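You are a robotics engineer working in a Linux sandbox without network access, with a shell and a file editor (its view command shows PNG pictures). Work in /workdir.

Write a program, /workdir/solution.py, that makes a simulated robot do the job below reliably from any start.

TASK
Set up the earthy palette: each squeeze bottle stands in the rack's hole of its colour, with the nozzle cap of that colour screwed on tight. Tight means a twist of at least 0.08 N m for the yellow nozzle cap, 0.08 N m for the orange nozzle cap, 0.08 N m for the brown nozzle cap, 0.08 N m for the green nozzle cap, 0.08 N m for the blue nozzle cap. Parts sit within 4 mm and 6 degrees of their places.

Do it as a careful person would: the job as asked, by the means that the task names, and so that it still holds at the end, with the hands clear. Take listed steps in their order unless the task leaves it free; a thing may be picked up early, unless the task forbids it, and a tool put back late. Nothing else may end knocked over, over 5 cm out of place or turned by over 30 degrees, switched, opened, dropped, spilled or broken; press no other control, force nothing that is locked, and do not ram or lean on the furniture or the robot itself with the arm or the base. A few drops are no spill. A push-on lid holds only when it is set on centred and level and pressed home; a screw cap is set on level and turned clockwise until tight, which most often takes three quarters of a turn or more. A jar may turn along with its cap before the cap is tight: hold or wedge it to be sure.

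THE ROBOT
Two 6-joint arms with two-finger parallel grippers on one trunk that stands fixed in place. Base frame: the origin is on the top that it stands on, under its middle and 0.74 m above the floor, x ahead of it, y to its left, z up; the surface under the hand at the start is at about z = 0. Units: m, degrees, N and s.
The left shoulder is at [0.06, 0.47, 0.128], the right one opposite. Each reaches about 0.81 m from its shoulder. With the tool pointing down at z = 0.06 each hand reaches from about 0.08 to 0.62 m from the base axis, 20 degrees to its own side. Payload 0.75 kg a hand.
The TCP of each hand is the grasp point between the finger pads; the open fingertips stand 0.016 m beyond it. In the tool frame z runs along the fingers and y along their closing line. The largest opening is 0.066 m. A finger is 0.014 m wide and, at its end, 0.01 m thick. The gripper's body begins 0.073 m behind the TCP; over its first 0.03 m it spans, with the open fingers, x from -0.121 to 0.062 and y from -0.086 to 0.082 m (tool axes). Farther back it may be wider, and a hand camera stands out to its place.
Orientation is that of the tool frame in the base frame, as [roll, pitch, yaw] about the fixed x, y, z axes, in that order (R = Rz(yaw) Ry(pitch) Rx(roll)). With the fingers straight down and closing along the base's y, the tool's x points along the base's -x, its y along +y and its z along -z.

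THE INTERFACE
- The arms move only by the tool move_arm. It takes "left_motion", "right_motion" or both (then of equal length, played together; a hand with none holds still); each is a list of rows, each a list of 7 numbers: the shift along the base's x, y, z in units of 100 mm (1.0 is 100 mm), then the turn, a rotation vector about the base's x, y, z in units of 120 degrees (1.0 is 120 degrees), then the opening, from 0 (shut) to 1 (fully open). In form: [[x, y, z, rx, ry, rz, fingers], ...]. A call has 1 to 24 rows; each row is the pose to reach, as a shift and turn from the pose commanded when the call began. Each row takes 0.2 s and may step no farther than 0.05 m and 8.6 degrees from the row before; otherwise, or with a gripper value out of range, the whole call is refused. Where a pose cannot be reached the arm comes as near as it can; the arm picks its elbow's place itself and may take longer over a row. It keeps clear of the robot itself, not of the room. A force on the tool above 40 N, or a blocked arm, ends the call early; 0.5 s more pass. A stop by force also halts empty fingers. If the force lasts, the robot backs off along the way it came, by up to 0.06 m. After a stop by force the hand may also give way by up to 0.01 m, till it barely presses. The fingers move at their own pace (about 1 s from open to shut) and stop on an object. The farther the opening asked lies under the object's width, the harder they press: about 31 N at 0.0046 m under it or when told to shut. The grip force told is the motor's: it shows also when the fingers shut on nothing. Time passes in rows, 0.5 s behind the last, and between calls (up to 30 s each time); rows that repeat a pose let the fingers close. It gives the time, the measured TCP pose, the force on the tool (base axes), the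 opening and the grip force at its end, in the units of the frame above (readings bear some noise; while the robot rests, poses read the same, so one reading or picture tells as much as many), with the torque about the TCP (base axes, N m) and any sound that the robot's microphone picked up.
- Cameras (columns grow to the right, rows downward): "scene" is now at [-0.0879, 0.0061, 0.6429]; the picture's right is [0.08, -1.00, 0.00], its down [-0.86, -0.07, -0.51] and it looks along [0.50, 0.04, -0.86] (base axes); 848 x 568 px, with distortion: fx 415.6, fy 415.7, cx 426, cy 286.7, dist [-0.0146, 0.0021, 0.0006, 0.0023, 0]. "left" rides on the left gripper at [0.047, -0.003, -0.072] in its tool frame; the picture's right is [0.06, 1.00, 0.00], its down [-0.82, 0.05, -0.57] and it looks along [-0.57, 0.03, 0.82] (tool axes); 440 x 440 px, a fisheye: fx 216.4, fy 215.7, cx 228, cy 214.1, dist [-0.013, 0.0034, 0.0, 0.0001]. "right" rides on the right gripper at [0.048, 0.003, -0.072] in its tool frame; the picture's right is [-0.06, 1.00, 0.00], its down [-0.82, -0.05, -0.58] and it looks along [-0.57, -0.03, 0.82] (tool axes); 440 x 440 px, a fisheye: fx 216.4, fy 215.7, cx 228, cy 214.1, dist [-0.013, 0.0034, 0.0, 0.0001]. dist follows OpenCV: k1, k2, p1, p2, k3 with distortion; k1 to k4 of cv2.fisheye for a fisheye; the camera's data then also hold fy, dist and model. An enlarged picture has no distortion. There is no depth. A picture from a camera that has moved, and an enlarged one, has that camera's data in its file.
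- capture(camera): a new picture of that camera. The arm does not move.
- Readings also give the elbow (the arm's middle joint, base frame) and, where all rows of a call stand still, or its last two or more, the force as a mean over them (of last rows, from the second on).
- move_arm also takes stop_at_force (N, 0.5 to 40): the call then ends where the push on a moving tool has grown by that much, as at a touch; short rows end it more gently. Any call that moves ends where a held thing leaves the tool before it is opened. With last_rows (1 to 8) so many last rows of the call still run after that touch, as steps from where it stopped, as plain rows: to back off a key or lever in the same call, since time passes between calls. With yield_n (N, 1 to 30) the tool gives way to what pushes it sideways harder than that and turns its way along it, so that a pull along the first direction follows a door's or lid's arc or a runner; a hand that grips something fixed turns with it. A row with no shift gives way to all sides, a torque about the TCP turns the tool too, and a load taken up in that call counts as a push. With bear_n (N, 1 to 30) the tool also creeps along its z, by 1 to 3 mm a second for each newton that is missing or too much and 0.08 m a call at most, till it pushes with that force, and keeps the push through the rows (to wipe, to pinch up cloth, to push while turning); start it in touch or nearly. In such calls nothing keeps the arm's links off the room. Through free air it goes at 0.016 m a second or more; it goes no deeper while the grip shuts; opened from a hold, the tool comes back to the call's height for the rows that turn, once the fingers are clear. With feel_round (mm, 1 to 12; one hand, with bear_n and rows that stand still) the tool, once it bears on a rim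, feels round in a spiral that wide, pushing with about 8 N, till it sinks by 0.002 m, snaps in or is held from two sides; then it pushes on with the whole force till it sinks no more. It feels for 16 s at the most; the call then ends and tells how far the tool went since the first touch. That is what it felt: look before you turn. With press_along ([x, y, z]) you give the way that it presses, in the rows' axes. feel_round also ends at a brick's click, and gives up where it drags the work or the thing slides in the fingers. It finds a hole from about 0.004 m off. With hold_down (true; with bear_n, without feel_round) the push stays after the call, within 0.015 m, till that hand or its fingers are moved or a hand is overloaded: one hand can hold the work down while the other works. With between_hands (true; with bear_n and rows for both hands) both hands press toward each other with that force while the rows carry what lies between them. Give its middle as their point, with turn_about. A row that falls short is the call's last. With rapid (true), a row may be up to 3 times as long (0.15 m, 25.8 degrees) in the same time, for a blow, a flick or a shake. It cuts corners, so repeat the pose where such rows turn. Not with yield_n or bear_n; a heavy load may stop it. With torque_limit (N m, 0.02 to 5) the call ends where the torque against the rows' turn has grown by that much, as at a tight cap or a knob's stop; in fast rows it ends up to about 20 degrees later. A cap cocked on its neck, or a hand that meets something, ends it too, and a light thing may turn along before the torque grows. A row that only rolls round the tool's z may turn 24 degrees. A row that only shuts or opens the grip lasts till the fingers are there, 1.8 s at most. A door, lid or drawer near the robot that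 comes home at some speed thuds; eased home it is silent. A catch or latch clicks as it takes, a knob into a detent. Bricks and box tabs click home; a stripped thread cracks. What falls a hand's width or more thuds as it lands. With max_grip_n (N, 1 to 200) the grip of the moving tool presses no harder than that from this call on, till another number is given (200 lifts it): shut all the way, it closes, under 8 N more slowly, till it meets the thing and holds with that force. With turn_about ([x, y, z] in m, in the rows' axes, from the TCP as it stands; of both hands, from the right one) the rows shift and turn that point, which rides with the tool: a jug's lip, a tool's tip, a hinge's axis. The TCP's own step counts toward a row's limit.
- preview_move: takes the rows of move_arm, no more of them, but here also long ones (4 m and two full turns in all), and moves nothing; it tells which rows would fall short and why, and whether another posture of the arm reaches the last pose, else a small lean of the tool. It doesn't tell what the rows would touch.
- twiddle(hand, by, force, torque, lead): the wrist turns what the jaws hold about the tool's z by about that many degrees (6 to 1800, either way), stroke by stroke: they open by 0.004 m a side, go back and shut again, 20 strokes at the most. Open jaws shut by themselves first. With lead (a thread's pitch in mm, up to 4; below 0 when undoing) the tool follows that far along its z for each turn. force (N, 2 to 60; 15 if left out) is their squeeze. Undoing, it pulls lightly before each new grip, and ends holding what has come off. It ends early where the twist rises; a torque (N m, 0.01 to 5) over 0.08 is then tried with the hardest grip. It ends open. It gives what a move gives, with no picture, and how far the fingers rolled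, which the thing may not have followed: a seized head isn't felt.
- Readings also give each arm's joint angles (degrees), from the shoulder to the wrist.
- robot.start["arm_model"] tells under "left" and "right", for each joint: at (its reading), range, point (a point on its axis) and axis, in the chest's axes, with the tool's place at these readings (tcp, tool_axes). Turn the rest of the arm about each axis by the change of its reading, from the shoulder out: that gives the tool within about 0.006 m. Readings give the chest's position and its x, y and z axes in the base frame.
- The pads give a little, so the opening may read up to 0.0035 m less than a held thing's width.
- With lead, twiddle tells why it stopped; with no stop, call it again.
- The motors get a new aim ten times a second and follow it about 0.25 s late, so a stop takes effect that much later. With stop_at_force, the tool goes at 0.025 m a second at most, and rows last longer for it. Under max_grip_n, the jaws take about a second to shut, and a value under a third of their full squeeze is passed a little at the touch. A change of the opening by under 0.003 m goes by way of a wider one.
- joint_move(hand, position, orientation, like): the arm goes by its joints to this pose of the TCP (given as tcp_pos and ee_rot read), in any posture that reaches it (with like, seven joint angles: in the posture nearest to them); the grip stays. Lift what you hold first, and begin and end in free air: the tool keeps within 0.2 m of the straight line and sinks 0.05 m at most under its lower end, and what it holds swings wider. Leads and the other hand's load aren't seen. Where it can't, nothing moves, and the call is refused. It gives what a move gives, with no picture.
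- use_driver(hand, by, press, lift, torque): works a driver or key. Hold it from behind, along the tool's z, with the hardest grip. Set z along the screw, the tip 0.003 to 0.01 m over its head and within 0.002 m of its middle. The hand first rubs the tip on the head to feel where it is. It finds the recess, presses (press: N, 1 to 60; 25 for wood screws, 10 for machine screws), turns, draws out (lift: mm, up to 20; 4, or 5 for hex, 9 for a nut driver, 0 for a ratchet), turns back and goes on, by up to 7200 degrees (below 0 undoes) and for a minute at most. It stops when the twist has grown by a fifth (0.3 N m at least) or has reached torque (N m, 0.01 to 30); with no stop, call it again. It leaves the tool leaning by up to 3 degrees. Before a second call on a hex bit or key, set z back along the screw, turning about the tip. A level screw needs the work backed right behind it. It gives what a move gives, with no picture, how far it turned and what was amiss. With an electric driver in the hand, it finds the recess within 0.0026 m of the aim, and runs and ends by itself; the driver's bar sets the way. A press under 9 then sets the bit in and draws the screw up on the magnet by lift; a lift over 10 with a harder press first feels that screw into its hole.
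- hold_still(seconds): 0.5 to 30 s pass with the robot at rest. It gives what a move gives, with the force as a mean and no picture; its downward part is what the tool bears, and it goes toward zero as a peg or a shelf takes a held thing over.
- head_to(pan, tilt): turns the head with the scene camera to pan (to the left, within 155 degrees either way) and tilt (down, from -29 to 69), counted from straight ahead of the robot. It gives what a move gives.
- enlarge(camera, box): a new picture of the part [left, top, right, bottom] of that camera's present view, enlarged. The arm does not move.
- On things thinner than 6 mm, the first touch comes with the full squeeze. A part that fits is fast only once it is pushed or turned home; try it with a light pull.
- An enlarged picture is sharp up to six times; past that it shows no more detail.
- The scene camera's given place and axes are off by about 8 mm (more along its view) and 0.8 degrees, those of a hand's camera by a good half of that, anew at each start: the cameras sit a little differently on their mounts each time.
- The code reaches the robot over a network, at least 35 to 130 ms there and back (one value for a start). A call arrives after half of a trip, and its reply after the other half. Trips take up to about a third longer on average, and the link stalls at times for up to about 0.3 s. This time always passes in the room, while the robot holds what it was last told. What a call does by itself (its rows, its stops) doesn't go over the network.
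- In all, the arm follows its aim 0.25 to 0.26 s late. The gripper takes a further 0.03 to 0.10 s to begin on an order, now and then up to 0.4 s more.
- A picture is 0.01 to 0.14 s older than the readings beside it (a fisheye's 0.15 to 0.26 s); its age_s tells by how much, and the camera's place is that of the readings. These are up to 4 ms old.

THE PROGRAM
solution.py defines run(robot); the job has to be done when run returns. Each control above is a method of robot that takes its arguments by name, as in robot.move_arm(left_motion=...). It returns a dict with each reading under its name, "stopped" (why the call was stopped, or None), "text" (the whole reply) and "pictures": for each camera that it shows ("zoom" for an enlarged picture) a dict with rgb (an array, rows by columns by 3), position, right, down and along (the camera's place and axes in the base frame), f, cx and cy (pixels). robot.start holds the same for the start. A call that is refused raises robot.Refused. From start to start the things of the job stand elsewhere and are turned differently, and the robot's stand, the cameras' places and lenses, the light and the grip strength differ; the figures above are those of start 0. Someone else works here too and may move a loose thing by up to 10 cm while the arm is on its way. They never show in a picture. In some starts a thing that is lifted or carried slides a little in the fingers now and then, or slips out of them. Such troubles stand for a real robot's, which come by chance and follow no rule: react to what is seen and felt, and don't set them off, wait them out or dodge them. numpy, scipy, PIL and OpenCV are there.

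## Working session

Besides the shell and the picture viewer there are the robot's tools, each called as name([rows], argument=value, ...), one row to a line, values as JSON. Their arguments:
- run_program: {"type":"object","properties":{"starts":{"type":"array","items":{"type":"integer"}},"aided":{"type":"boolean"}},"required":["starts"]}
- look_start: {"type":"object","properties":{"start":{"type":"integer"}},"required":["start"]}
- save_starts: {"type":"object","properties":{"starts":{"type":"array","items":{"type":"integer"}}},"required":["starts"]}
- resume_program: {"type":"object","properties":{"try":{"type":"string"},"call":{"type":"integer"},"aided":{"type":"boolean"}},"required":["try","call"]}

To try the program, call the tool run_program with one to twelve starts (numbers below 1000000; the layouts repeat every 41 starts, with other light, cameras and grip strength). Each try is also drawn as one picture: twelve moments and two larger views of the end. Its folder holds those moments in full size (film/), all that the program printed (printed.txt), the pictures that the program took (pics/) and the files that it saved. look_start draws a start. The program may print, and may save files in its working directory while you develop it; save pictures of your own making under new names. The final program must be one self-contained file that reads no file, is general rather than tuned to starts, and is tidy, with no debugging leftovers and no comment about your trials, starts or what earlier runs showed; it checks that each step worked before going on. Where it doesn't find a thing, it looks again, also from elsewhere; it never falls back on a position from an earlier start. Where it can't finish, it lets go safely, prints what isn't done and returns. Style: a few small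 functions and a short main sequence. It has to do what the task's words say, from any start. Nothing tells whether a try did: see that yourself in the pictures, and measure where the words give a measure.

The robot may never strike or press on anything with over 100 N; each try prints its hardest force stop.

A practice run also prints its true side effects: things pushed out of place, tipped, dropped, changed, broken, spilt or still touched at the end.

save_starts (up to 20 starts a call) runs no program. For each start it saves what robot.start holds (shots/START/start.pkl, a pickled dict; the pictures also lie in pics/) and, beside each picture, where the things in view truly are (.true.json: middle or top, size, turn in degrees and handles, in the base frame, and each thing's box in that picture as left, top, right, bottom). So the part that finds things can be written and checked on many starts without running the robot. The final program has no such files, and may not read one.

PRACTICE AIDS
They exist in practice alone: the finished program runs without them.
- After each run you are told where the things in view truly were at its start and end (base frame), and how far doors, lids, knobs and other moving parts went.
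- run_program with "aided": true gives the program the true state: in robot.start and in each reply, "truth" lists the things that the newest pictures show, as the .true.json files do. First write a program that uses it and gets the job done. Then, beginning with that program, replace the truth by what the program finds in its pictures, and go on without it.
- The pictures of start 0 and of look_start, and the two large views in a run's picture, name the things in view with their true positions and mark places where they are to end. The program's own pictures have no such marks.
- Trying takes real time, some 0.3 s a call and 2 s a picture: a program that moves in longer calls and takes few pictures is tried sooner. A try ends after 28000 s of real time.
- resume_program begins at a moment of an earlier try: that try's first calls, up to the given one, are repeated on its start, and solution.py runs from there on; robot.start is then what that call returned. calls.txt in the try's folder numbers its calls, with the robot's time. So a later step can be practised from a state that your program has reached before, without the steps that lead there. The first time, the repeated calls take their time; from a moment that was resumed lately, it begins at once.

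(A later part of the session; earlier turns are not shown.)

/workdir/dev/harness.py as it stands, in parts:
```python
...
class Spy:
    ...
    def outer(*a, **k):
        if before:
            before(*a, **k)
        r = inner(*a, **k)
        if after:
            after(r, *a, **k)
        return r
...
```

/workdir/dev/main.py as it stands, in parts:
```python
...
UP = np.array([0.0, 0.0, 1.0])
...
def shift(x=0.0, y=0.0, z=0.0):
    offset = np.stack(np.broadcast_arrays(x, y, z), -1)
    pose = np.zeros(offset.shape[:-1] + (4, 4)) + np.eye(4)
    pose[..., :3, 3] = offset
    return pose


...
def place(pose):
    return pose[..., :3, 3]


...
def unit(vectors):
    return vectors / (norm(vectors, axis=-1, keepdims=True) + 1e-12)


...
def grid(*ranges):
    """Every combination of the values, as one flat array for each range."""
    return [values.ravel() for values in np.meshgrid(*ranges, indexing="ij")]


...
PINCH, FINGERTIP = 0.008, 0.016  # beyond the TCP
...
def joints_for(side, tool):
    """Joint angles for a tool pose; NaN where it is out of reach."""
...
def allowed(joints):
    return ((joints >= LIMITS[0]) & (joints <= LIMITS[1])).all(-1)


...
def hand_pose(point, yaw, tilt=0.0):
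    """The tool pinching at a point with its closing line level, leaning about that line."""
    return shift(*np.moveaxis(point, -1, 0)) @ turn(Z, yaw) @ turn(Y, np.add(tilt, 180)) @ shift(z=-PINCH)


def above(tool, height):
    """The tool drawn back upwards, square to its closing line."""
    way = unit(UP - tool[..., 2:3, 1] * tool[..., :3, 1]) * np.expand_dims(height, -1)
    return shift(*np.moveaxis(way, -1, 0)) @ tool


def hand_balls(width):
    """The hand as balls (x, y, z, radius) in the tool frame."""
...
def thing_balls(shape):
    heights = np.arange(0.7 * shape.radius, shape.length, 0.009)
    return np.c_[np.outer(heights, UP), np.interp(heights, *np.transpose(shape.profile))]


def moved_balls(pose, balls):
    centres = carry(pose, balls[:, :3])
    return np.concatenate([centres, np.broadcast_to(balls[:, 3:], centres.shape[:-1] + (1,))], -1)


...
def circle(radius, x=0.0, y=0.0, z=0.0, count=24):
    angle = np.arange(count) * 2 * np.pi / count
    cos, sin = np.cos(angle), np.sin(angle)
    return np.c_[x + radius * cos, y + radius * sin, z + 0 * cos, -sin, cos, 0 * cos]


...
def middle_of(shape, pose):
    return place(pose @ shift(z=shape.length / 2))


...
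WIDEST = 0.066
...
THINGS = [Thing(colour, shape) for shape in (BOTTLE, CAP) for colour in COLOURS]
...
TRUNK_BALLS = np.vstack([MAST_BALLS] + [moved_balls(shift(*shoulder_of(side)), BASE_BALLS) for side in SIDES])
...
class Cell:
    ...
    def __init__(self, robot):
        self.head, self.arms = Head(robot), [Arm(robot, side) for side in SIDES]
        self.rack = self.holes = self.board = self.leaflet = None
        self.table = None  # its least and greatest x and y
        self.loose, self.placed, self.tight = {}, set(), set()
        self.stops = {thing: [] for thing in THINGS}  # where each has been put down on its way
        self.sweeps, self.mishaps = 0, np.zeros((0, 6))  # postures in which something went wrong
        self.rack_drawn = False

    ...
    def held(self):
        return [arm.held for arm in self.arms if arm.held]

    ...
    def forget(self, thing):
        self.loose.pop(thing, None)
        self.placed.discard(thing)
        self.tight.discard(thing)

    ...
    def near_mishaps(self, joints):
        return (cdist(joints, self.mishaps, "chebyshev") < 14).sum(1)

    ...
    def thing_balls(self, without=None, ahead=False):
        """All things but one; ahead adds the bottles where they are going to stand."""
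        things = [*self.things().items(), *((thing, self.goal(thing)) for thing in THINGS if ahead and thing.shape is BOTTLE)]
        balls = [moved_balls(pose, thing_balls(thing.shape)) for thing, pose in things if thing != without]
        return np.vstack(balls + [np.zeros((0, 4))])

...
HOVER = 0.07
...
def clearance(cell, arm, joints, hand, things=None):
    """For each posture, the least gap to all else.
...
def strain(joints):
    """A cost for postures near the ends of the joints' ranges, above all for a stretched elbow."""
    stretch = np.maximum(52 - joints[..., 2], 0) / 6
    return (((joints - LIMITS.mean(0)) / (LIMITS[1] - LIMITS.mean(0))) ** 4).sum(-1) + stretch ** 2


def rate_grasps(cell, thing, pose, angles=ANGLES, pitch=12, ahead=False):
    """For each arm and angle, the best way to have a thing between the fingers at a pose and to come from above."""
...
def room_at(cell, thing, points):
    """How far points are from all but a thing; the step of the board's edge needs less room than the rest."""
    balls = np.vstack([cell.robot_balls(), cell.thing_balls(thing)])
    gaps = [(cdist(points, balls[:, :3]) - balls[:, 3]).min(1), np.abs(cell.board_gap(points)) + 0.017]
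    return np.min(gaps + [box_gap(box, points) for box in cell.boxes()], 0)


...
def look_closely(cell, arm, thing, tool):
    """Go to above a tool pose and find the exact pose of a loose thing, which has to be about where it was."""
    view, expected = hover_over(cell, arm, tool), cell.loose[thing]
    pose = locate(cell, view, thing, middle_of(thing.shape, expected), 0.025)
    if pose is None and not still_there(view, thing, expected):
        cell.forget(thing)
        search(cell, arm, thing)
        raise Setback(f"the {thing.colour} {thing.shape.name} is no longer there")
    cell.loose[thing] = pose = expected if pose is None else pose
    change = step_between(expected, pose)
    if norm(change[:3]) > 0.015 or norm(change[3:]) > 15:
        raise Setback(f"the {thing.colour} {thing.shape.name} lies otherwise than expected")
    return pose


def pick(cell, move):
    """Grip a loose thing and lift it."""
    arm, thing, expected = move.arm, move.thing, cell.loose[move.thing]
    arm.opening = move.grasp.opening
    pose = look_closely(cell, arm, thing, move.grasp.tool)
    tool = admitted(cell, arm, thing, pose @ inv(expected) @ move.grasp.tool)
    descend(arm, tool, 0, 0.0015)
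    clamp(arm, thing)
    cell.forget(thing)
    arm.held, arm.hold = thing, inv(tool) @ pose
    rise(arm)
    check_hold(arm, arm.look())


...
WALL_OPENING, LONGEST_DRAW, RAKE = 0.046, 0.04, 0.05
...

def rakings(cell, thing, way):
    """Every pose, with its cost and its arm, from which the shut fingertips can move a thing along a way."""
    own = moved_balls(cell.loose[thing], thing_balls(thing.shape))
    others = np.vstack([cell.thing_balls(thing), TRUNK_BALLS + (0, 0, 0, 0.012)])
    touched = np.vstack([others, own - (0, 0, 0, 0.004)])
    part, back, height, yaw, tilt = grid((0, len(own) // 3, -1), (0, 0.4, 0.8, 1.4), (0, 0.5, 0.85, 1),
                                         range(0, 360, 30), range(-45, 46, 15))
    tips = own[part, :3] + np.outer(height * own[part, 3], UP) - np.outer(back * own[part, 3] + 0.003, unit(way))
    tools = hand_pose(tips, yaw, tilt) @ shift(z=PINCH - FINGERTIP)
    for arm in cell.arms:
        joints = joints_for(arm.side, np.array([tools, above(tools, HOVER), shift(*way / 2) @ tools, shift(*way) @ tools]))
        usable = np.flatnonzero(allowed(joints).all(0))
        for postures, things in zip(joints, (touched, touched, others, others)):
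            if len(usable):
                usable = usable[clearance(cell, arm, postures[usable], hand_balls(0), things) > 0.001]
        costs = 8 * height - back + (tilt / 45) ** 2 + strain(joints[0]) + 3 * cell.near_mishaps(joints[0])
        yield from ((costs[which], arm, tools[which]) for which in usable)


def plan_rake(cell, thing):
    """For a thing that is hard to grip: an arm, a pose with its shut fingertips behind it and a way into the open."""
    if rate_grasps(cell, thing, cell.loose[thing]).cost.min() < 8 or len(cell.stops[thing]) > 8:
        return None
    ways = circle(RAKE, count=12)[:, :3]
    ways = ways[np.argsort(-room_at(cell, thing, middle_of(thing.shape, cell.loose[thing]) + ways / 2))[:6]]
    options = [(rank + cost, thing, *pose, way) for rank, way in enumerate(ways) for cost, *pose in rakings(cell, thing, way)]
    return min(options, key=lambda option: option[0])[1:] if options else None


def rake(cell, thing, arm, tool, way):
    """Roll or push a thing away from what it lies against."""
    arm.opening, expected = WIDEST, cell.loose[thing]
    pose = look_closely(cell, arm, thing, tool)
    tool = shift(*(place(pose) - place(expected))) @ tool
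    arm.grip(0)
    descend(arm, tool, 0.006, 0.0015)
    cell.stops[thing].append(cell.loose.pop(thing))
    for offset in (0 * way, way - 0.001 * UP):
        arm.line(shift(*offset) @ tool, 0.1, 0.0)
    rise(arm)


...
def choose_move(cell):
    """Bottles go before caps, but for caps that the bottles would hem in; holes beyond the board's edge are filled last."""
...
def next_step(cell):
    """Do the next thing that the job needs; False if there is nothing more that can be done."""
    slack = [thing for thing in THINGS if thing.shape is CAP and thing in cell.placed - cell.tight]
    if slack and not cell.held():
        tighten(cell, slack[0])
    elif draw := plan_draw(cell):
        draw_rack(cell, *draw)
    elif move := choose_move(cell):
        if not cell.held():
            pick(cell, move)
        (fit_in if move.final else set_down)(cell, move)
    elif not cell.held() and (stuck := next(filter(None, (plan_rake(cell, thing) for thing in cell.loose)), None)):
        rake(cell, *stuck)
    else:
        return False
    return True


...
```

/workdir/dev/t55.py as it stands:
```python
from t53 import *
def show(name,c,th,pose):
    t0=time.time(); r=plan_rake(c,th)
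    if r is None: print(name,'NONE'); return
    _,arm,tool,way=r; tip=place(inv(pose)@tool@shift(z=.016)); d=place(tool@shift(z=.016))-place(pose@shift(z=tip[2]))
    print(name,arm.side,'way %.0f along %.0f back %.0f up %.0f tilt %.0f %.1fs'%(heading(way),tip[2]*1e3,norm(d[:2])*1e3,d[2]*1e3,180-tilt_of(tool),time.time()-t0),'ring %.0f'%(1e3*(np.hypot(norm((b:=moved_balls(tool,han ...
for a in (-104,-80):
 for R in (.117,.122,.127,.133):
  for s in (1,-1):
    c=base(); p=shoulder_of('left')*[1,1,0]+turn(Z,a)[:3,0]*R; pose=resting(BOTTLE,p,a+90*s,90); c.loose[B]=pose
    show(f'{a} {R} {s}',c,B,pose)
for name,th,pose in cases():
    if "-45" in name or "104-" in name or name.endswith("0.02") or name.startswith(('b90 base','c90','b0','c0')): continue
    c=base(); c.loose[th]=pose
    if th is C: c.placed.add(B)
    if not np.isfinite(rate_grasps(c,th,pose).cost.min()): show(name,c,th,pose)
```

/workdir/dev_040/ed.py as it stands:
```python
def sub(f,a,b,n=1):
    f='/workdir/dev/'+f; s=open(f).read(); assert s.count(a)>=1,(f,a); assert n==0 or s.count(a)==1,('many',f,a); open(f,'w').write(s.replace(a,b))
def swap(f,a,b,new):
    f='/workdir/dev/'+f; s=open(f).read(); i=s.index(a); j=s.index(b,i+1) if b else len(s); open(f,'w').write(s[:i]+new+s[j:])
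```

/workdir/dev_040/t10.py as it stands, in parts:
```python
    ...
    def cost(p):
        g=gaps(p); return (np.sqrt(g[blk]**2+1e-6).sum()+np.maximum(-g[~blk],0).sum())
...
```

```bash
cd /workdir/dev; cat > e23.py <<'E'
from ed import *
sub('p5.py','''        self.sweeps, self.mishaps =''','''        self.tries = dict.fromkeys(THINGS, 0)  # how often in a row each could not be gripped
        self.sweeps, self.mishaps =''')
sub('p8.py','''    arm.opening = move.grasp.opening
    pose = look''','''    arm.opening = move.grasp.opening
    cell.tries[thing] += 1
    pose = look''')
sub('p8.py','''    cell.forget(thing)
    arm.held, arm.hold = thing, inv(tool) @ pose
''','''    cell.forget(thing)
    arm.held, arm.hold, cell.tries[thing] = thing, inv(tool) @ pose, 0
''')
swap('p8.py','def rakings','def rake(','''def rakings(cell, thing, way):
    """Every pose, with its cost and its arm, from which the shut fingertips can move a thing along a way."""
    own = moved_balls(cell.loose[thing], thing_balls(thing.shape))
    others = np.vstack([cell.thing_balls(thing), TRUNK_BALLS + (0, 0, 0, 0.012)])
    touched = np.vstack([others, own - (0, 0, 0, 0.004)])
    part, back, height, yaw, tilt = grid((0, len(own) // 3, -1), (0, 0.4, 0.8, 1.4), (0, 0.5, 0.85, 1),
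                                         range(0, 360, 30), range(-45, 46, 15))
    tips = own[part, :3] + np.outer(height * own[part, 3], UP) - np.outer(back * own[part, 3] + 0.003, unit(way))
    tools = hand_pose(tips, yaw, tilt) @ shift(z=PINCH - FINGERTIP)
    for arm in cell.arms:
        joints = joints_for(arm.side, np.array([tools, above(tools, HOVER), shift(*way / 2) @ tools, shift(*way) @ tools]))
        usable = np.flatnonzero(allowed(joints).all(0))
        for postures, things in zip(joints, (touched, touched, others, others)):
            if len(usable):
                usable = usable[clearance(cell, arm, postures[usable], hand_balls(0), things) > 0.001]
        costs = 8 * height - back + (tilt / 45) ** 2 + strain(joints[0]) + 3 * cell.near_mishaps(joints[0])
        yield from ((costs[which], arm, tools[which]) for which in usable)


def plan_rake(cell, things):
    """One of the things that is hard to grip, an arm, a pose with its shut fingertips behind it and a way into the open."""
    for thing in things:
        if not cell.held() and len(cell.stops[thing]) < 9 and rate_grasps(cell, thing, cell.loose[thing]).cost.min() > 8:
            ways, middle = circle(RAKE, count=12)[:, :3], middle_of(thing.shape, cell.loose[thing])
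            ways = ways[np.argsort(-room_at(cell, thing, middle + ways / 2) - ways @ unit(place(cell.board) - middle) / 10)]
            options = [(rank + cost, *pose, ways[rank]) for rank in range(6) for cost, *pose in rakings(cell, thing, ways[rank])]
            if options:
                return thing, *min(options, key=lambda option: option[0])[1:]
    return None


''')
sub('p8.py','''    arm.opening, expected = WIDEST, cell.loose[thing]
''','''    arm.opening, expected, cell.tries[thing] = WIDEST, cell.loose[thing], 0
''')
sub('p9.py','''    elif move := choose_move(cell):''','''    elif stuck := plan_rake(cell, [thing for thing in cell.loose if cell.tries[thing] > 1]):
        rake(cell, *stuck)
    elif move := choose_move(cell):''')
sub('p9.py','''    elif not cell.held() and (stuck := next(filter(None, (plan_rake(cell, thing) for thing in cell.loose)), None)):
''','''    elif stuck := plan_rake(cell, cell.loose):
''')
E
python e23.py; sed -i 's/r=plan_rake(c,th)/r=plan_rake(c,[th])/' t55.py; python build.py; awk 'length>126{print FILENAME": "FNR": "length}' main.py; OMP_NUM_THREADS=1 python t55.py | head -24; cat fake.py
```

```text
main.py: 1461: 129
-104 0.117 1 left way -150 along 103 back 8 up 0 tilt 30 4.0s ring 6
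-104 0.117 -1 left way -30 along 112 back 5 up 0 tilt 30 4.6s ring 14
-104 0.122 1 left way -150 along 107 back 12 up 0 tilt 30 4.1s ring 9
-104 0.122 -1 left way -60 along 107 back 12 up 0 tilt 30 4.3s ring 9
-104 0.127 1 left way -120 along 100 back 17 up 0 tilt 30 4.1s ring 6
-104 0.127 -1 left way -60 along 107 back 12 up 0 tilt 30 4.3s ring 14
-104 0.133 1 left way -120 along 100 back 17 up 0 tilt 30 4.6s ring 11
-104 0.133 -1 left way -60 along 107 back 12 up 0 tilt 30 4.5s ring 19
-80 0.117 1 left way 0 along -16 back 5 up 0 tilt 30 5.0s ring 15
-80 0.117 -1 left way -30 along 104 back 7 up 0 tilt 30 5.0s ring 8
-80 0.122 1 left way -120 along 106 back 13 up 0 tilt 30 4.9s ring 6
-80 0.122 -1 left way -30 along 108 back 11 up 0 tilt 30 5.1s ring 10
-80 0.127 1 left way -30 along -10 back 20 up 0 tilt 30 5.1s ring 8
-80 0.127 -1 left way -60 along 101 back 16 up 0 tilt 30 5.4s ring 7
-80 0.133 1 left way -90 along 98 back 17 up 0 tilt 30 5.5s ring 8
-80 0.133 -1 left way -60 along 101 back 16 up 0 tilt 30 5.9s ring 13
b90 rack 0 left way -120 along 110 back 9 up -0 tilt 15 8.4s ring 234
b90 rackback 0 left way -30 along 101 back 10 up 0 tilt 45 5.7s ring 321
b90 leaflet 0 left way -120 along 110 back 9 up -0 tilt 30 3.0s ring 384
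b90 rack 0.005 left way -150 along 104 back 15 up 0 tilt 15 8.6s ring 246
b90 rackback 0.005 left way -30 along 104 back 15 up 0 tilt 30 4.9s ring 338
c113 base-104+ 0 left way -30 along -13 back 6 up -2 tilt 45 3.3s ring 10
c113 rack 0 left way -120 along 29 back 6 up 4 tilt 30 6.8s ring 262
c113 rackback 0 left way -90 along 31 back 3 up 8 tilt 45 4.7s ring 372
from util import *
import main
class FakeArm:
    def __init__(s,side): s.side=side; s.joints=parked(side); s.width=s.opening=WIDEST; s.held=None; s.hold=None
def thing_of(k): return Thing(k.split()[0],BOTTLE if 'squeeze' in k else CAP)
def fake_cell(n):
    st,T=shot(n); c=Cell.__new__(Cell); c.arms=[FakeArm(s) for s in SIDES]
    c.rack=true_top(T['paint bottle rack']); c.rack_drawn=False; c.mishaps=np.zeros((0,6)); c.stops={t:[] for t in THINGS}; c.holes=dict(zip(COLOURS,HOLES_X)); c.loose={}; c.placed=set(); c.tight=set()
    lf=T['palette leaflet']['centre'] if 'palette leaflet' in T else [.57,0,0]
    c.board=true_top(T['bottle work board']) if 'bottle work board' in T else shift(.306,-.03,.014)@turn(Z,-90)
    c.leaflet=shift(lf[0]-.0965,lf[1],0)@turn(Z,-90)@turn(X,62)
    b=place(c.board); c.table=np.array([[-.05,b[1]-.62],[b[0]+.365,b[1]+.62]])
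    if n>29: return c,T,st
    F=pickle.load(open('/workdir/dev/furn.pkl','rb'))[n]; c.board=F['board']; c.table=F['table'].copy(); c.table[0,1]=max(c.table[0,1],c.table[1,1]-1.26)
    if n!=18: c.leaflet=F['leaflet']
    return c,T,st
def loadview(f):
    d=pickle.load(open(f,'rb')); v=View.__new__(View); v.__dict__.update(d); v.rgb=v.rgb.astype(np.float32); v.tones=np.log(v.rgb+10); v.light=(v.rgb/255)**2.2; v.in_front=d.get('in_front',v.blockers[:28 if v.size[0]==440 else 0]); return v
def unshort(k): return Thing([c for c in COLOURS if c[:2]==k[:2]][0],BOTTLE if k[2]=='B' else CAP)
def cell_from(st):
    c=Cell.__new__(Cell); c.arms=[FakeArm(s) for s in SIDES]; c.__dict__.update(st); c.stops={t:[] for t in THINGS}; c.mishaps=np.zeros((0,6)); c.holes=dict(zip(COLOURS,HOLES_X))
    c.loose={unshort(k):p for k,p in st['loose'].items()}; c.placed=set(map(unshort,st['placed'])); c.tight=set(map(unshort,st['tight'])); return cTraceback (most recent call last):
  File "/workdir/dev/t55.py", line 16, in <module>
    if not np.isfinite(rate_grasps(c,th,pose).cost.min()): show(name,c,th,pose)
                                                           ~~~~^^^^^^^^^^^^^^^^
  File "/workdir/dev/t55.py", line 6, in show
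    print(name,arm.side,'way %.0f along %.0f back %.0f up %.0f tilt %.0f %.1fs'%(heading(way),tip[2]*1e3,norm(d[:2])*1e3,d[2]*1e3,180-tilt_of(tool),time.time()-t0),'ring %.0f'%(1e3*(np.hypot(norm((b:=moved_balls(tool,hand_balls(0)[FINGERS]))[:,:2]-shoulder_of('left')[:2],axis=1)-.07,b[:,2]-.058)-.042-b[:,3]).min()),flush=True)
    ~~~~~^^^^^^^^^^^^^^^^^^^^^^^^^^^^^^^^^^^^^^^^^^^^^^^^^^^^^^^^^^^^^^^^^^^^^^^^^^^^^^^^^^^^^^^^^^^^^^^^^^^^^^^^^^^^^^^^^^^^^^^^^^^^^^^^^^^^^^^^^^^^^^^^^^^^^^^^^^^^^^^^^^^^^^^^^^^^^^^^^^^^^^^^^^^^^^^^^^^^^^^^^^^^^^^^^^^^^^^^^^^^^^^^^^^^^^^^^^^^^^^^^^^^^^^^^^^^^^^^^^^^^^^^^^^^^^^^^^^^^^^^^^^^^^^^^^^^^^^^^^^^^^^^^^^^^^^^^^^^^^^
BrokenPipeError: [Errno 32] Broken pipe
Exception ignored on flushing sys.stdout:
BrokenPipeError: [Errno 32] Broken pipe
```

```bash
cd /workdir/dev; python - <<'E'
from ed import *
sub('p8.py','''            options = [(rank + cost, *pose, ways[rank]) for rank in range(6) for cost, *pose in rakings(cell, thing, ways[rank])]
''','''            options = [(rank + cost, arm, tool, way) for rank, way in enumerate(ways[:6])
                       for cost, arm, tool in rakings(cell, thing, way)]
''')
E
python build.py final; cd ..; awk 'length>126{print FILENAME": "FNR": "length}' solution.py; wc -l solution.py; python -m pyflakes solution.py 2>&1 | head; python - <<'E'
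import ast,re
s=open('/workdir/solution.py').read(); t=ast.parse(s)
names=[n.name for n in ast.walk(t) if isinstance(n,(ast.FunctionDef,ast.ClassDef))]+[x.id for n in t.body if isinstance(n,ast.Assign) for tt in n.targets for x in ast.walk(tt) if isinstance(x,ast.Name)]
print([n for n in names if len(re.findall(r'\b'+n+r'\b',s))<2])
print(sorted([(n.end_lineno-n.lineno+1,n.name) for n in ast.walk(t) if isinstance(n,ast.FunctionDef)])[-8:])
E
cd dev; OMP_NUM_THREADS=1 timeout 500 python t6.py 2 14 17 2>&1 | tail -12 | cut -c1-250; cp -r /workdir/dev /workdir/dev_055
```

```text
1640 solution.py
python3.13: No module named pyflakes
[]
[(18, 'recover'), (19, 'run'), (21, 'match_colour'), (21, 'round_outline'), (23, 'tighten'), (24, 'fit_outline'), (25, 'rate_grasps'), (27, 'plan_move')]
2 57s far 0.459 14 blB_>L:7 brC>:5 grC>:5 blC>:5  
14 84s far 0.552 16 yeC>:5 brC_>L:17r blC_>:20 brC_>:10 blC:14 grC_>L:13 grC_>:10  
17 84s far 0.530 17 grB_>:13r yeC>:5 orC>:7 brC_>L:25 brC_>:23 brC:15 grC_>L:13 grC_>:11  
```

run_program(starts=[612,613,614,604,617,629,605,632,650,623,636,644], aided=false)

```text
start 612: the program ran to its end; ended at 1017 s after 574 calls; force stops 0; side effects: none; picture: runs/055_start612/film.png
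truly, at the start (base frame, m): paint bottle rack middle [0.106, 0.151, 0.031], turned -8.0 degrees; yellow squeeze bottle middle [0.34, 0.011, 0.065], turned 131.0 degrees; orange squeeze bottle middle [0.033, 0.298, 0.02], turned -92.0 degrees; brown squeeze bottle middle [0.217, 0.313, 0.065], turned 88.0 degrees; green squeeze bottle middle [0.462, 0.396, 0.02], turned -31.0 degrees; blue squeeze bottle middle [0.363, 0.261, 0.065], turned -158.0 degrees; yellow nozzle cap middle [0.175, -0.213, 0.037], turned 127.0 degrees; orange nozzle cap middle [0.385, -0.254, 0.037], turned -150.0 degrees; brown nozzle cap middle [0.376, -0.159, 0.037], turned -24.0 degrees; green nozzle cap middle [0.197, -0.472, 0.011], turned -42.0 degrees; blue nozzle cap middle [0.273, -0.312, 0.037], turned -26.0 degrees; bottle work board middle [0.259, -0.052, 0.007], turned -90.0 degrees; palette leaflet middle [0.532, -0.052, 0.133], turned -90.0 degrees
truly, at the end (base frame, m): paint bottle rack middle [0.14, 0.148, 0.031], turned -12.0 degrees; yellow squeeze bottle middle [0.017, 0.182, 0.073], turned 134.0 degrees; orange squeeze bottle middle [0.079, 0.17, 0.073], turned -2.0 degrees; brown squeeze bottle middle [0.14, 0.155, 0.073], turned 47.0 degrees; green squeeze bottle middle [0.203, 0.141, 0.073], turned -144.0 degrees; blue squeeze bottle middle [0.267, 0.128, 0.073], turned 159.0 degrees; yellow nozzle cap middle [0.017, 0.182, 0.133], turned 75.0 degrees; orange nozzle cap middle [0.079, 0.17, 0.133], turned 166.0 degrees; brown nozzle cap middle [0.14, 0.155, 0.133], turned -29.0 degrees; green nozzle cap middle [0.203, 0.141, 0.133], turned -160.0 degrees; blue nozzle cap middle [0.267, 0.128, 0.133], turned 79.0 degrees; palette leaflet middle [0.532,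 -0.052, 0.133], turned -90.0 degrees
Setback: the blue cap is no longer there
Done.

start 613: the program ran to its end; ended at 1109 s after 432 calls; force stops 0; side effects: none; picture: runs/055_start613/film.png
truly, at the start (base frame, m): paint bottle rack middle [0.352, 0.048, 0.031], turned -90.0 degrees; yellow squeeze bottle middle [0.429, 0.345, 0.065], turned 61.0 degrees; orange squeeze bottle middle [0.15, 0.306, 0.02], turned -87.0 degrees; brown squeeze bottle middle [0.459, 0.022, 0.065], turned 163.0 degrees; green squeeze bottle middle [0.206, 0.234, 0.065], turned 89.0 degrees; blue squeeze bottle middle [0.462, 0.257, 0.065], turned 34.0 degrees; yellow nozzle cap middle [0.272, -0.265, 0.037], turned -109.0 degrees; orange nozzle cap middle [0.545, -0.232, 0.023], turned 159.0 degrees; brown nozzle cap middle [0.205, -0.036, 0.037], turned 132.0 degrees; green nozzle cap middle [0.495, 0.079, 0.037], turned -167.0 degrees; blue nozzle cap middle [0.367, -0.36, 0.023], turned 78.0 degrees; bottle work board middle [0.359, 0.048, 0.007], turned -90.0 degrees; palette leaflet middle [0.637, 0.051, 0.133], turned -90.0 degrees
truly, at the end (base frame, m): paint bottle rack middle [0.353, 0.048, 0.031], turned -90.0 degrees; yellow squeeze bottle middle [0.36, 0.176, 0.073], turned 44.0 degrees; orange squeeze bottle middle [0.387, 0.544, 0.02], turned -95.0 degrees; brown squeeze bottle middle [0.359, 0.049, 0.073], turned 145.0 degrees; green squeeze bottle middle [0.36, -0.016, 0.073], turned 132.0 degrees; blue squeeze bottle middle [0.36, -0.08, 0.073], turned 113.0 degrees; yellow nozzle cap middle [0.272, -0.265, 0.037], turned -109.0 degrees; orange nozzle cap middle [0.545, -0.232, 0.023], turned 159.0 degrees; brown nozzle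 cap middle [0.205, -0.036, 0.037], turned 132.0 degrees; green nozzle cap middle [0.495, 0.079, 0.037], turned -167.0 degrees; blue nozzle cap middle [0.367, -0.36, 0.023], turned 78.0 degrees; bottle work board middle [0.359, 0.048, 0.007], turned -90.0 degrees; palette leaflet middle [0.637, 0.051, 0.133], turned -90.0 degrees
Setback: the orange bottle cannot be put down as it is held
Setback: the orange bottle cannot be put down as it is held
Setback: the orange bottle cannot be put down as it is held
Setback: the orange bottle cannot be put down as it is held
Setback: the orange bottle cannot be put down as it is held
Setback: the orange bottle cannot be put down as it is held
Setback: the orange bottle cannot be put down as it is held
Setback: the orange bottle cannot be put down as it is held
Setback: the orange bottle cannot be put down as it is held
Setback: the orange bottle cannot be put down as it is held
Setback: the orange bottle cannot be put down as it is held
Setback: the orange bottle cannot be put down as it is held
Setback: the orange bottle cannot be put down as it is held
Setback: the orange bottle cannot be put down as it is held
Setback: the orange bottle cannot be put down as it is held
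Setback: the orange bottle cannot be put down as it is held
Setback: the orange bottle cannot be put down as it is held
Setback: the orange bottle cannot be put down as it is held
Setback: the orange bottle cannot be put down as it is held
Setback: the orange bottle cannot be put down as it is held
Setback: the orange bottle cannot be put down as it is held
Setback: the orange bottle cannot be put down as it is held
Setback: the orange bottle cannot be put down as it is held
Setback: the orange bottle cannot be put down as it is held
Setback: the orange bottle cannot be put down as it is held
Setback: the orange bottle cannot be put down as it is held
Setback: the orange bottle cannot be put down as it is held
Setback: the orange bottle cannot be put down as it is held
Setback: the orange bottle cannot be put down as it is held
Setback: the orange bottle cannot be put down as it is held
Not done: orange bottle, yellow cap, orange cap, brown cap, green cap, blue cap

start 614: the program ran to its end; ended at 884 s after 489 calls; force stops 0; side effects: none; picture: runs/055_start614/film.png
truly, at the start (base frame, m): paint bottle rack middle [0.243, -0.041, 0.031], turned 89.0 degrees; yellow squeeze bottle middle [0.133, 0.146, 0.065], turned -17.0 degrees; orange squeeze bottle middle [0.117, 0.074, 0.065], turned 82.0 degrees; brown squeeze bottle middle [0.437, 0.374, 0.051], turned -113.0 degrees; green squeeze bottle middle [0.336, 0.217, 0.065], turned -89.0 degrees; blue squeeze bottle middle [0.117, 0.214, 0.065], turned 136.0 degrees; yellow nozzle cap middle [0.351, -0.168, 0.037], turned 124.0 degrees; orange nozzle cap middle [0.326, -0.044, 0.037], turned -16.0 degrees; brown nozzle cap middle [0.379, -0.111, 0.037], turned -89.0 degrees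; green nozzle cap middle [0.14, -0.248, 0.037], turned -150.0 degrees; blue nozzle cap middle [0.122, -0.1, 0.037], turned -106.0 degrees; bottle work board middle [0.255, 0.043, 0.007], turned -91.0 degrees; palette leaflet middle [0.53, 0.05, 0.133], turned -91.0 degrees
truly, at the end (base frame, m): paint bottle rack middle [0.243, -0.041, 0.031], turned 89.0 degrees; yellow squeeze bottle middle [0.233, -0.168, 0.073], turned -29.0 degrees; orange squeeze bottle middle [0.234, -0.104, 0.073], turned 64.0 degrees; brown squeeze bottle middle [0.235, -0.04, 0.073], turned -161.0 degrees; green squeeze bottle middle [0.236, 0.024, 0.073], turned -158.0 degrees; blue squeeze bottle middle [0.236, 0.088, 0.073], turned 100.0 degrees; yellow nozzle cap middle [0.233, -0.168, 0.133], turned 111.0 degrees; orange nozzle cap middle [0.234, -0.104, 0.133], turned -1.0 degrees; brown nozzle cap middle [0.235, -0.04, 0.133], turned -109.0 degrees; green nozzle cap middle [0.236, 0.024, 0.133], turned 119.0 degrees; blue nozzle cap middle [0.236, 0.088, 0.133], turned 157.0 degrees; palette leaflet middle [0.53, 0.05, 0.133], turned -91.0 degrees
Done.

start 604: the program ran to its end; ended at 874 s after 504 calls; force stops 0; side effects: none; picture: runs/055_start604/film.png
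truly, at the start (base frame, m): paint bottle rack middle [0.211, 0.073, 0.031], turned 42.0 degrees; yellow squeeze bottle middle [0.369, 0.387, 0.065], turned 101.0 degrees; orange squeeze bottle middle [0.224, 0.277, 0.065], turned -71.0 degrees; brown squeeze bottle middle [0.366, 0.267, 0.065], turned 8.0 degrees; green squeeze bottle middle [0.257, 0.359, 0.065], turned -8.0 degrees; blue squeeze bottle middle [0.446, 0.018, 0.065], turned 176.0 degrees; yellow nozzle cap middle [0.332, -0.209, 0.037], turned 110.0 degrees; orange nozzle cap middle [0.444, -0.209, 0.037], turned -90.0 degrees; brown nozzle cap middle [0.367, -0.362, 0.023], turned -49.0 degrees; green nozzle cap middle [0.217, -0.204, 0.037], turned 169.0 degrees; blue nozzle cap middle [0.314, -0.351, 0.023], turned 16.0 degrees; bottle work board middle [0.336, 0.077, 0.007], turned -92.0 degrees; palette leaflet middle [0.624, 0.033, 0.133], turned -91.0 degrees
truly, at the end (base frame, m): paint bottle rack middle [0.211, 0.074, 0.031], turned 43.0 degrees; yellow squeeze bottle middle [0.114, -0.008, 0.073], turned -39.0 degrees; orange squeeze bottle middle [0.16, 0.037, 0.073], turned -143.0 degrees; brown squeeze bottle middle [0.207, 0.08, 0.073], turned -66.0 degrees; green squeeze bottle middle [0.253, 0.124, 0.073], turned -90.0 degrees; blue squeeze bottle middle [0.301, 0.166, 0.073], turned 93.0 degrees; yellow nozzle cap middle [0.114, -0.008, 0.133], turned 137.0 degrees; orange nozzle cap middle [0.16, 0.037, 0.133], turned -64.0 degrees; brown nozzle cap middle [0.207, 0.08, 0.133], turned -115.0 degrees; green nozzle cap middle [0.253, 0.124, 0.133], turned 87.0 degrees; blue nozzle cap middle [0.301, 0.166, 0.133], turned -17.0 degrees; bottle work board middle [0.336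, 0.077, 0.007], turned -92.0 degrees
Done.

start 617: the program ran to its end; ended at 922 s after 529 calls; force stops 0; side effects: none; picture: runs/055_start617/film.png
truly, at the start (base frame, m): paint bottle rack middle [0.244, 0.144, 0.031], turned 178.0 degrees; yellow squeeze bottle middle [0.445, 0.042, 0.065], turned 101.0 degrees; orange squeeze bottle middle [0.361, 0.331, 0.065], turned -48.0 degrees; brown squeeze bottle middle [0.19, 0.373, 0.065], turned 96.0 degrees; green squeeze bottle middle [0.46, 0.332, 0.065], turned 62.0 degrees; blue squeeze bottle middle [0.56, 0.397, 0.02], turned 91.0 degrees; yellow nozzle cap middle [0.276, 0.041, 0.037], turned 65.0 degrees; orange nozzle cap middle [0.214, -0.002, 0.037], turned 30.0 degrees; brown nozzle cap middle [0.351, -0.327, 0.037], turned 120.0 degrees; green nozzle cap middle [0.212, -0.223, 0.037], turned 73.0 degrees; blue nozzle cap middle [0.209, -0.094, 0.037], turned -70.0 degrees; bottle work board middle [0.342, 0.039, 0.007], turned -89.0 degrees; palette leaflet middle [0.625, 0.039, 0.133], turned -90.0 degrees
truly, at the end (base frame, m): paint bottle rack middle [0.242, 0.146, 0.031], turned 178.0 degrees; yellow squeeze bottle middle [0.37, 0.134, 0.073], turned -13.0 degrees; orange squeeze bottle middle [0.306, 0.137, 0.073], turned -92.0 degrees; brown squeeze bottle middle [0.242, 0.138, 0.073], turned 109.0 degrees; green squeeze bottle middle [0.178, 0.141, 0.073], turned -11.0 degrees; blue squeeze bottle middle [0.115, 0.144, 0.073], turned 47.0 degrees; yellow nozzle cap middle [0.37, 0.134, 0.133], turned 79.0 degrees; orange nozzle cap middle [0.306, 0.137, 0.133], turned 35.0 degrees; brown nozzle cap middle [0.242, 0.138, 0.133], turned 118.0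 degrees; green nozzle cap middle [0.178, 0.141, 0.133], turned 23.0 degrees; blue nozzle cap middle [0.115, 0.144, 0.133], turned -53.0 degrees
Done.

start 629: the program ran to its end; ended at 1032 s after 575 calls; force stops 0; side effects: none; picture: runs/055_start629/film.png
truly, at the start (base frame, m): paint bottle rack middle [0.34, 0.142, 0.031], turned -75.0 degrees; yellow squeeze bottle middle [0.398, 0.485, 0.02], turned 179.0 degrees; orange squeeze bottle middle [0.315, 0.364, 0.065], turned -173.0 degrees; brown squeeze bottle middle [0.465, 0.192, 0.065], turned -67.0 degrees; green squeeze bottle middle [0.172, 0.196, 0.051], turned -172.0 degrees; blue squeeze bottle middle [0.27, 0.496, 0.02], turned 1.0 degrees; yellow nozzle cap middle [0.425, -0.067, 0.037], turned 92.0 degrees; orange nozzle cap middle [0.218, -0.06, 0.037], turned -68.0 degrees; brown nozzle cap middle [0.348, -0.382, 0.011], turned 74.0 degrees; green nozzle cap middle [0.412, -0.372, 0.011], turned -164.0 degrees; blue nozzle cap middle [0.311, -0.371, 0.014], turned -1.0 degrees; bottle work board middle [0.359, 0.048, 0.007], turned -90.0 degrees; palette leaflet middle [0.627, 0.048, 0.133], turned -90.0 degrees
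truly, at the end (base frame, m): paint bottle rack middle [0.34, 0.143, 0.031], turned -75.0 degrees; yellow squeeze bottle middle [0.315, 0.268, 0.073], turned -97.0 degrees; orange squeeze bottle middle [0.329, 0.207, 0.073], turned 150.0 degrees; brown squeeze bottle middle [0.346, 0.145, 0.073], turned -95.0 degrees; green squeeze bottle middle [0.363, 0.084, 0.073], turned -169.0 degrees; blue squeeze bottle middle [0.378, 0.021, 0.073], turned 174.0 degrees; yellow nozzle cap middle [0.315, 0.268, 0.133], turned 58.0 degrees; orange nozzle cap middle [0.329, 0.207, 0.133], turned -54.0 degrees; brown nozzle cap middle [0.346, 0.145, 0.133], turned 23.0 degrees; green nozzle cap middle [0.363, 0.084, 0.133], turned -127.0 degrees; blue nozzle cap middle [0.378, 0.021, 0.133], turned 71.0 degrees
Setback: the brown bottle has slipped
Done.

start 605: the program ran to its end; ended at 1076 s after 601 calls; force stops 0; side effects: none; picture: runs/055_start605/film.png
truly, at the start (base frame, m): paint bottle rack middle [0.341, -0.061, 0.031], turned -89.0 degrees; yellow squeeze bottle middle [0.466, 0.144, 0.065], turned -23.0 degrees; orange squeeze bottle middle [0.237, -0.029, 0.065], turned 9.0 degrees; brown squeeze bottle middle [0.223, 0.255, 0.065], turned 62.0 degrees; green squeeze bottle middle [0.354, 0.39, 0.02], turned -180.0 degrees; blue squeeze bottle middle [0.205, 0.095, 0.065], turned -125.0 degrees; yellow nozzle cap middle [0.144, -0.228, 0.014], turned -92.0 degrees; orange nozzle cap middle [0.31, -0.297, 0.037], turned 113.0 degrees; brown nozzle cap middle [0.428, 0.014, 0.037], turned 57.0 degrees; green nozzle cap middle [0.151, -0.3, 0.011], turned 149.0 degrees; blue nozzle cap middle [0.381, -0.334, 0.037], turned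 38.0 degrees; bottle work board middle [0.348, -0.061, 0.007], turned -89.0 degrees; palette leaflet middle [0.633, -0.051, 0.133], turned -90.0 degrees
truly, at the end (base frame, m): paint bottle rack middle [0.341, -0.06, 0.031], turned -89.0 degrees; yellow squeeze bottle middle [0.344, 0.069, 0.073], turned -109.0 degrees; orange squeeze bottle middle [0.345, 0.005, 0.073], turned -69.0 degrees; brown squeeze bottle middle [0.347, -0.061, 0.073], turned 47.0 degrees; green squeeze bottle middle [0.349, -0.124, 0.073], turned 2.0 degrees; blue squeeze bottle middle [0.35, -0.187, 0.073], turned -135.0 degrees; yellow nozzle cap middle [0.344, 0.069, 0.133], turned 75.0 degrees; orange nozzle cap middle [0.345, 0.005, 0.133], turned 119.0 degrees; brown nozzle cap middle [0.347, -0.061, 0.133], turned -149.0 degrees; green nozzle cap middle [0.349, -0.124, 0.133], turned -75.0 degrees; blue nozzle cap middle [0.35, -0.187, 0.133], turned 40.0 degrees; folded yellow t-shirt middle [0.209, 0.739, 0.031], turned -89.0 degrees
Setback: the yellow cap lies otherwise than expected
Setback: the yellow cap lies otherwise than expected
Done.

start 632: the program ran to its end; ended at 1112 s after 600 calls; force stops 0; side effects: none; picture: runs/055_start632/film.png
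truly, at the start (base frame, m): paint bottle rack middle [0.302, -0.002, 0.031], turned -90.0 degrees; yellow squeeze bottle middle [0.178, 0.297, 0.065], turned 43.0 degrees; orange squeeze bottle middle [0.114, 0.16, 0.051], turned 42.0 degrees; brown squeeze bottle middle [0.434, 0.392, 0.051], turned 166.0 degrees; green squeeze bottle middle [0.198, 0.443, 0.02], turned -22.0 degrees; blue squeeze bottle middle [0.414, -0.019, 0.065], turned -99.0 degrees; yellow nozzle cap middle [0.188, -0.185, 0.037], turned 74.0 degrees; orange nozzle cap middle [0.375, -0.091, 0.037], turned 114.0 degrees; brown nozzle cap middle [0.105, -0.063, 0.011], turned 102.0 degrees; green nozzle cap middle [0.515, -0.353, 0.011], turned -69.0 degrees; blue nozzle cap middle [0.414, -0.336, 0.037], turned 102.0 degrees; bottle work board middle [0.309, -0.002, 0.007], turned -90.0 degrees; palette leaflet middle [0.582, 0.006, 0.133], turned -90.0 degrees
truly, at the end (base frame, m): paint bottle rack middle [0.301, -0.002, 0.031], turned -90.0 degrees; yellow squeeze bottle middle [0.307, 0.126, 0.073], turned 30.0 degrees; orange squeeze bottle middle [0.307, 0.062, 0.073], turned 52.0 degrees; brown squeeze bottle middle [0.307, -0.003, 0.073], turned 116.0 degrees; green squeeze bottle middle [0.307, -0.067, 0.073], turned -111.0 degrees; blue squeeze bottle middle [0.307, -0.131, 0.073], turned -107.0 degrees; yellow nozzle cap middle [0.307, 0.126, 0.133], turned -125.0 degrees; orange nozzle cap middle [0.307, 0.062, 0.133], turned 59.0 degrees; brown nozzle cap middle [0.307, -0.003, 0.133], turned 107.0 degrees; green nozzle cap middle [0.307, -0.067, 0.133], turned -6.0 degrees; blue nozzle cap middle [0.307, -0.131, 0.133], turned 94.0 degrees
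Done.

start 650: the program ran to its end; ended at 970 s after 562 calls; force stops 0; side effects: none; picture: runs/055_start650/film.png
truly, at the start (base frame, m): paint bottle rack middle [0.342, 0.012, 0.031], turned -86.0 degrees; yellow squeeze bottle middle [0.489, 0.355, 0.065], turned 81.0 degrees; orange squeeze bottle middle [0.22, 0.087, 0.065], turned -63.0 degrees; brown squeeze bottle middle [0.344, 0.402, 0.065], turned 84.0 degrees; green squeeze bottle middle [0.461, 0.205, 0.065], turned 69.0 degrees; blue squeeze bottle middle [0.19, 0.241, 0.065], turned 42.0 degrees; yellow nozzle cap middle [0.193, -0.217, 0.037], turned -2.0 degrees; orange nozzle cap middle [0.218, -0.172, 0.037], turned 122.0 degrees; brown nozzle cap middle [0.247, -0.265, 0.037], turned -81.0 degrees; green nozzle cap middle [0.459, 0.079, 0.037], turned -55.0 degrees; blue nozzle cap middle [0.332, -0.26, 0.037], turned 34.0 degrees; bottle work board middle [0.329, 0.036, 0.007], turned -94.0 degrees; palette leaflet middle [0.627, 0.048, 0.133], turned -90.0 degrees
truly, at the end (base frame, m): paint bottle rack middle [0.342, 0.011, 0.031], turned -86.0 degrees; yellow squeeze bottle middle [0.338, 0.14, 0.073], turned 13.0 degrees; orange squeeze bottle middle [0.343, 0.076, 0.073], turned 137.0 degrees; brown squeeze bottle middle [0.35, 0.011, 0.073], turned -35.0 degrees; green squeeze bottle middle [0.355, -0.053, 0.073], turned 61.0 degrees; blue squeeze bottle middle [0.358, -0.116, 0.073], turned 96.0 degrees; yellow nozzle cap middle [0.338, 0.14, 0.133], turned 1.0 degrees; orange nozzle cap middle [0.343, 0.076, 0.133], turned -43.0 degrees; brown nozzle cap middle [0.35, 0.011, 0.133], turned -116.0 degrees; green nozzle cap middle [0.355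, -0.053, 0.133], turned 160.0 degrees; blue nozzle cap middle [0.358, -0.116, 0.133], turned 30.0 degrees
Setback: something is in the way of the left hand
Done.

start 623: the program ran to its end; ended at 1187 s after 595 calls; force stops 0; side effects: none; picture: runs/055_start623/film.png
truly, at the start (base frame, m): paint bottle rack middle [0.295, 0.017, 0.031], turned 46.0 degrees; yellow squeeze bottle middle [0.122, 0.222, 0.02], turned -88.0 degrees; orange squeeze bottle middle [0.542, 0.329, 0.051], turned 76.0 degrees; brown squeeze bottle middle [0.436, 0.207, 0.065], turned 44.0 degrees; green squeeze bottle middle [0.273, 0.211, 0.065], turned 33.0 degrees; blue squeeze bottle middle [0.227, 0.361, 0.065], turned -163.0 degrees; yellow nozzle cap middle [0.264, -0.373, 0.011], turned -6.0 degrees; orange nozzle cap middle [0.484, -0.213, 0.037], turned 11.0 degrees; brown nozzle cap middle [0.152, -0.282, 0.011], turned -148.0 degrees; green nozzle cap middle [0.537, -0.252, 0.023], turned -115.0 degrees; blue nozzle cap middle [0.429, -0.31, 0.037], turned 91.0 degrees; bottle work board middle [0.359, 0.048, 0.007], turned -90.0 degrees; palette leaflet middle [0.627, 0.048, 0.133], turned -90.0 degrees
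truly, at the end (base frame, m): paint bottle rack middle [0.295, 0.018, 0.031], turned 46.0 degrees; yellow squeeze bottle middle [0.201, -0.068, 0.073], turned 176.0 degrees; orange squeeze bottle middle [0.246, -0.022, 0.073], turned 51.0 degrees; brown squeeze bottle middle [0.289, 0.023, 0.073], turned 71.0 degrees; green squeeze bottle middle [0.333, 0.069, 0.073], turned 36.0 degrees; blue squeeze bottle middle [0.378, 0.116, 0.073], turned 115.0 degrees; yellow nozzle cap middle [0.201, -0.068, 0.133], turned -106.0 degrees; orange nozzle cap middle [0.246, -0.022, 0.133], turned 15.0 degrees; brown nozzle cap middle [0.289, 0.023, 0.133], turned 172.0 degrees; green nozzle cap middle [0.333, 0.069, 0.133], turned -18.0 degrees; blue nozzle cap middle [0.378, 0.116, 0.133], turned 69.0 degrees
Setback: the yellow bottle is no longer there
Setback: there is no free way for the left arm
Setback: the brown cap lies otherwise than expected
Done.

start 636: the program ran to its end; ended at 1156 s after 644 calls; force stops 5, the hardest at 40 N; side effects: none; picture: runs/055_start636/film.png
truly, at the start (base frame, m): paint bottle rack middle [0.354, 0.006, 0.031], turned 93.0 degrees; yellow squeeze bottle middle [0.383, 0.247, 0.065], turned 119.0 degrees; orange squeeze bottle middle [0.331, 0.327, 0.065], turned -70.0 degrees; brown squeeze bottle middle [0.211, 0.161, 0.065], turned 113.0 degrees; green squeeze bottle middle [0.128, 0.215, 0.051], turned -22.0 degrees; blue squeeze bottle middle [0.067, 0.145, 0.02], turned 89.0 degrees; yellow nozzle cap middle [0.242, 0.064, 0.037], turned 144.0 degrees; orange nozzle cap middle [0.121, -0.218, 0.023], turned 103.0 degrees; brown nozzle cap middle [0.173, -0.303, 0.037], turned 175.0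 degrees; green nozzle cap middle [0.419, -0.304, 0.037], turned -178.0 degrees; blue nozzle cap middle [0.223, -0.367, 0.037], turned 105.0 degrees; bottle work board middle [0.309, -0.002, 0.007], turned -90.0 degrees; palette leaflet middle [0.588, -0.023, 0.133], turned -90.0 degrees
truly, at the end (base frame, m): paint bottle rack middle [0.353, 0.005, 0.031], turned 93.0 degrees; yellow squeeze bottle middle [0.354, -0.124, 0.073], turned 14.0 degrees; orange squeeze bottle middle [0.35, -0.06, 0.073], turned -68.0 degrees; brown squeeze bottle middle [0.347, 0.004, 0.073], turned 105.0 degrees; green squeeze bottle middle [0.343, 0.07, 0.073], turned -29.0 degrees; blue squeeze bottle middle [0.341, 0.133, 0.073], turned 156.0 degrees; yellow nozzle cap middle [0.354, -0.124, 0.133], turned 13.0 degrees; orange nozzle cap middle [0.35, -0.06, 0.133], turned 128.0 degrees; brown nozzle cap middle [0.347, 0.004, 0.133], turned 80.0 degrees; green nozzle cap middle [0.343, 0.07, 0.133], turned -151.0 degrees; blue nozzle cap middle [0.341, 0.133, 0.133], turned 103.0 degrees
Setback: the right arm was stopped: stopped in row 3 (right hand): the force on the tool passed its limit at 40 N (the readings are from after the stop); the commanded pose is now the measured one
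Setback: the right arm was stopped: stopped in row 4 (right hand): the force on the tool passed its limit at 40 N (the readings are from after the stop); the commanded pose is now the measured one
Setback: the right arm was stopped: stopped in row 2 (right hand): the force on the tool passed its limit at 40 N (the readings are from after the stop); the commanded pose is now the measured one
Setback: the right arm was stopped: stopped in row 3 (right hand): the force on the tool passed its limit at 40 N (the readings are from after the stop); the commanded pose is now the measured one
Setback: the right arm was stopped: stopped in row 2 (right hand): the force on the tool passed its limit at 40 N (the readings are from after the stop); the commanded pose is now the measured one
Done.

start 644: the program ran to its end; ended at 1056 s after 592 calls; force stops 2, the hardest at 40 N; side effects: none; picture: runs/055_start644/film.png
truly, at the start (base frame, m): paint bottle rack middle [0.335, 0.01, 0.031], turned 83.0 degrees; yellow squeeze bottle middle [0.346, 0.358, 0.065], turned -88.0 degrees; orange squeeze bottle middle [0.478, 0.172, 0.065], turned -78.0 degrees; brown squeeze bottle middle [0.197, 0.167, 0.065], turned -73.0 degrees; green squeeze bottle middle [0.572, 0.448, 0.02], turned 92.0 degrees; blue squeeze bottle middle [0.327, 0.46, 0.051], turned -143.0 degrees; yellow nozzle cap middle [0.431, -0.129, 0.037], turned 55.0 degrees; orange nozzle cap middle [0.216, -0.131, 0.037], turned -112.0 degrees; brown nozzle cap middle [0.365, -0.314, 0.037], turned 88.0 degrees; green nozzle cap middle [0.467, -0.329, 0.037], turned -89.0 degrees; blue nozzle cap middle [0.494, -0.156, 0.037], turned 80.0 degrees; bottle work board middle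 [0.352, 0.02, 0.007], turned -89.0 degrees; palette leaflet middle [0.635, 0.022, 0.133], turned -89.0 degrees
truly, at the end (base frame, m): paint bottle rack middle [0.334, 0.009, 0.031], turned 83.0 degrees; yellow squeeze bottle middle [0.312, -0.118, 0.073], turned -87.0 degrees; orange squeeze bottle middle [0.319, -0.054, 0.073], turned -73.0 degrees; brown squeeze bottle middle [0.328, 0.01, 0.073], turned -67.0 degrees; green squeeze bottle middle [0.336, 0.074, 0.073], turned 10.0 degrees; blue squeeze bottle middle [0.342, 0.138, 0.073], turned 31.0 degrees; yellow nozzle cap middle [0.312, -0.118, 0.133], turned 69.0 degrees; orange nozzle cap middle [0.319, -0.054, 0.133], turned 134.0 degrees; brown nozzle cap middle [0.328, 0.01, 0.133], turned 85.0 degrees; green nozzle cap middle [0.336, 0.074, 0.133], turned -93.0 degrees; blue nozzle cap middle [0.342, 0.138, 0.133], turned 38.0 degrees
Setback: the right arm was stopped: stopped in row 3 (right hand): the force on the tool passed its limit at 40 N (the readings are from after the stop); the commanded pose is now the measured one
Setback: the right arm was stopped: stopped in row 7 (right hand): the force on the tool passed its limit at 40 N (the readings are from after the stop); the commanded pose is now the measured one
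Done.
```

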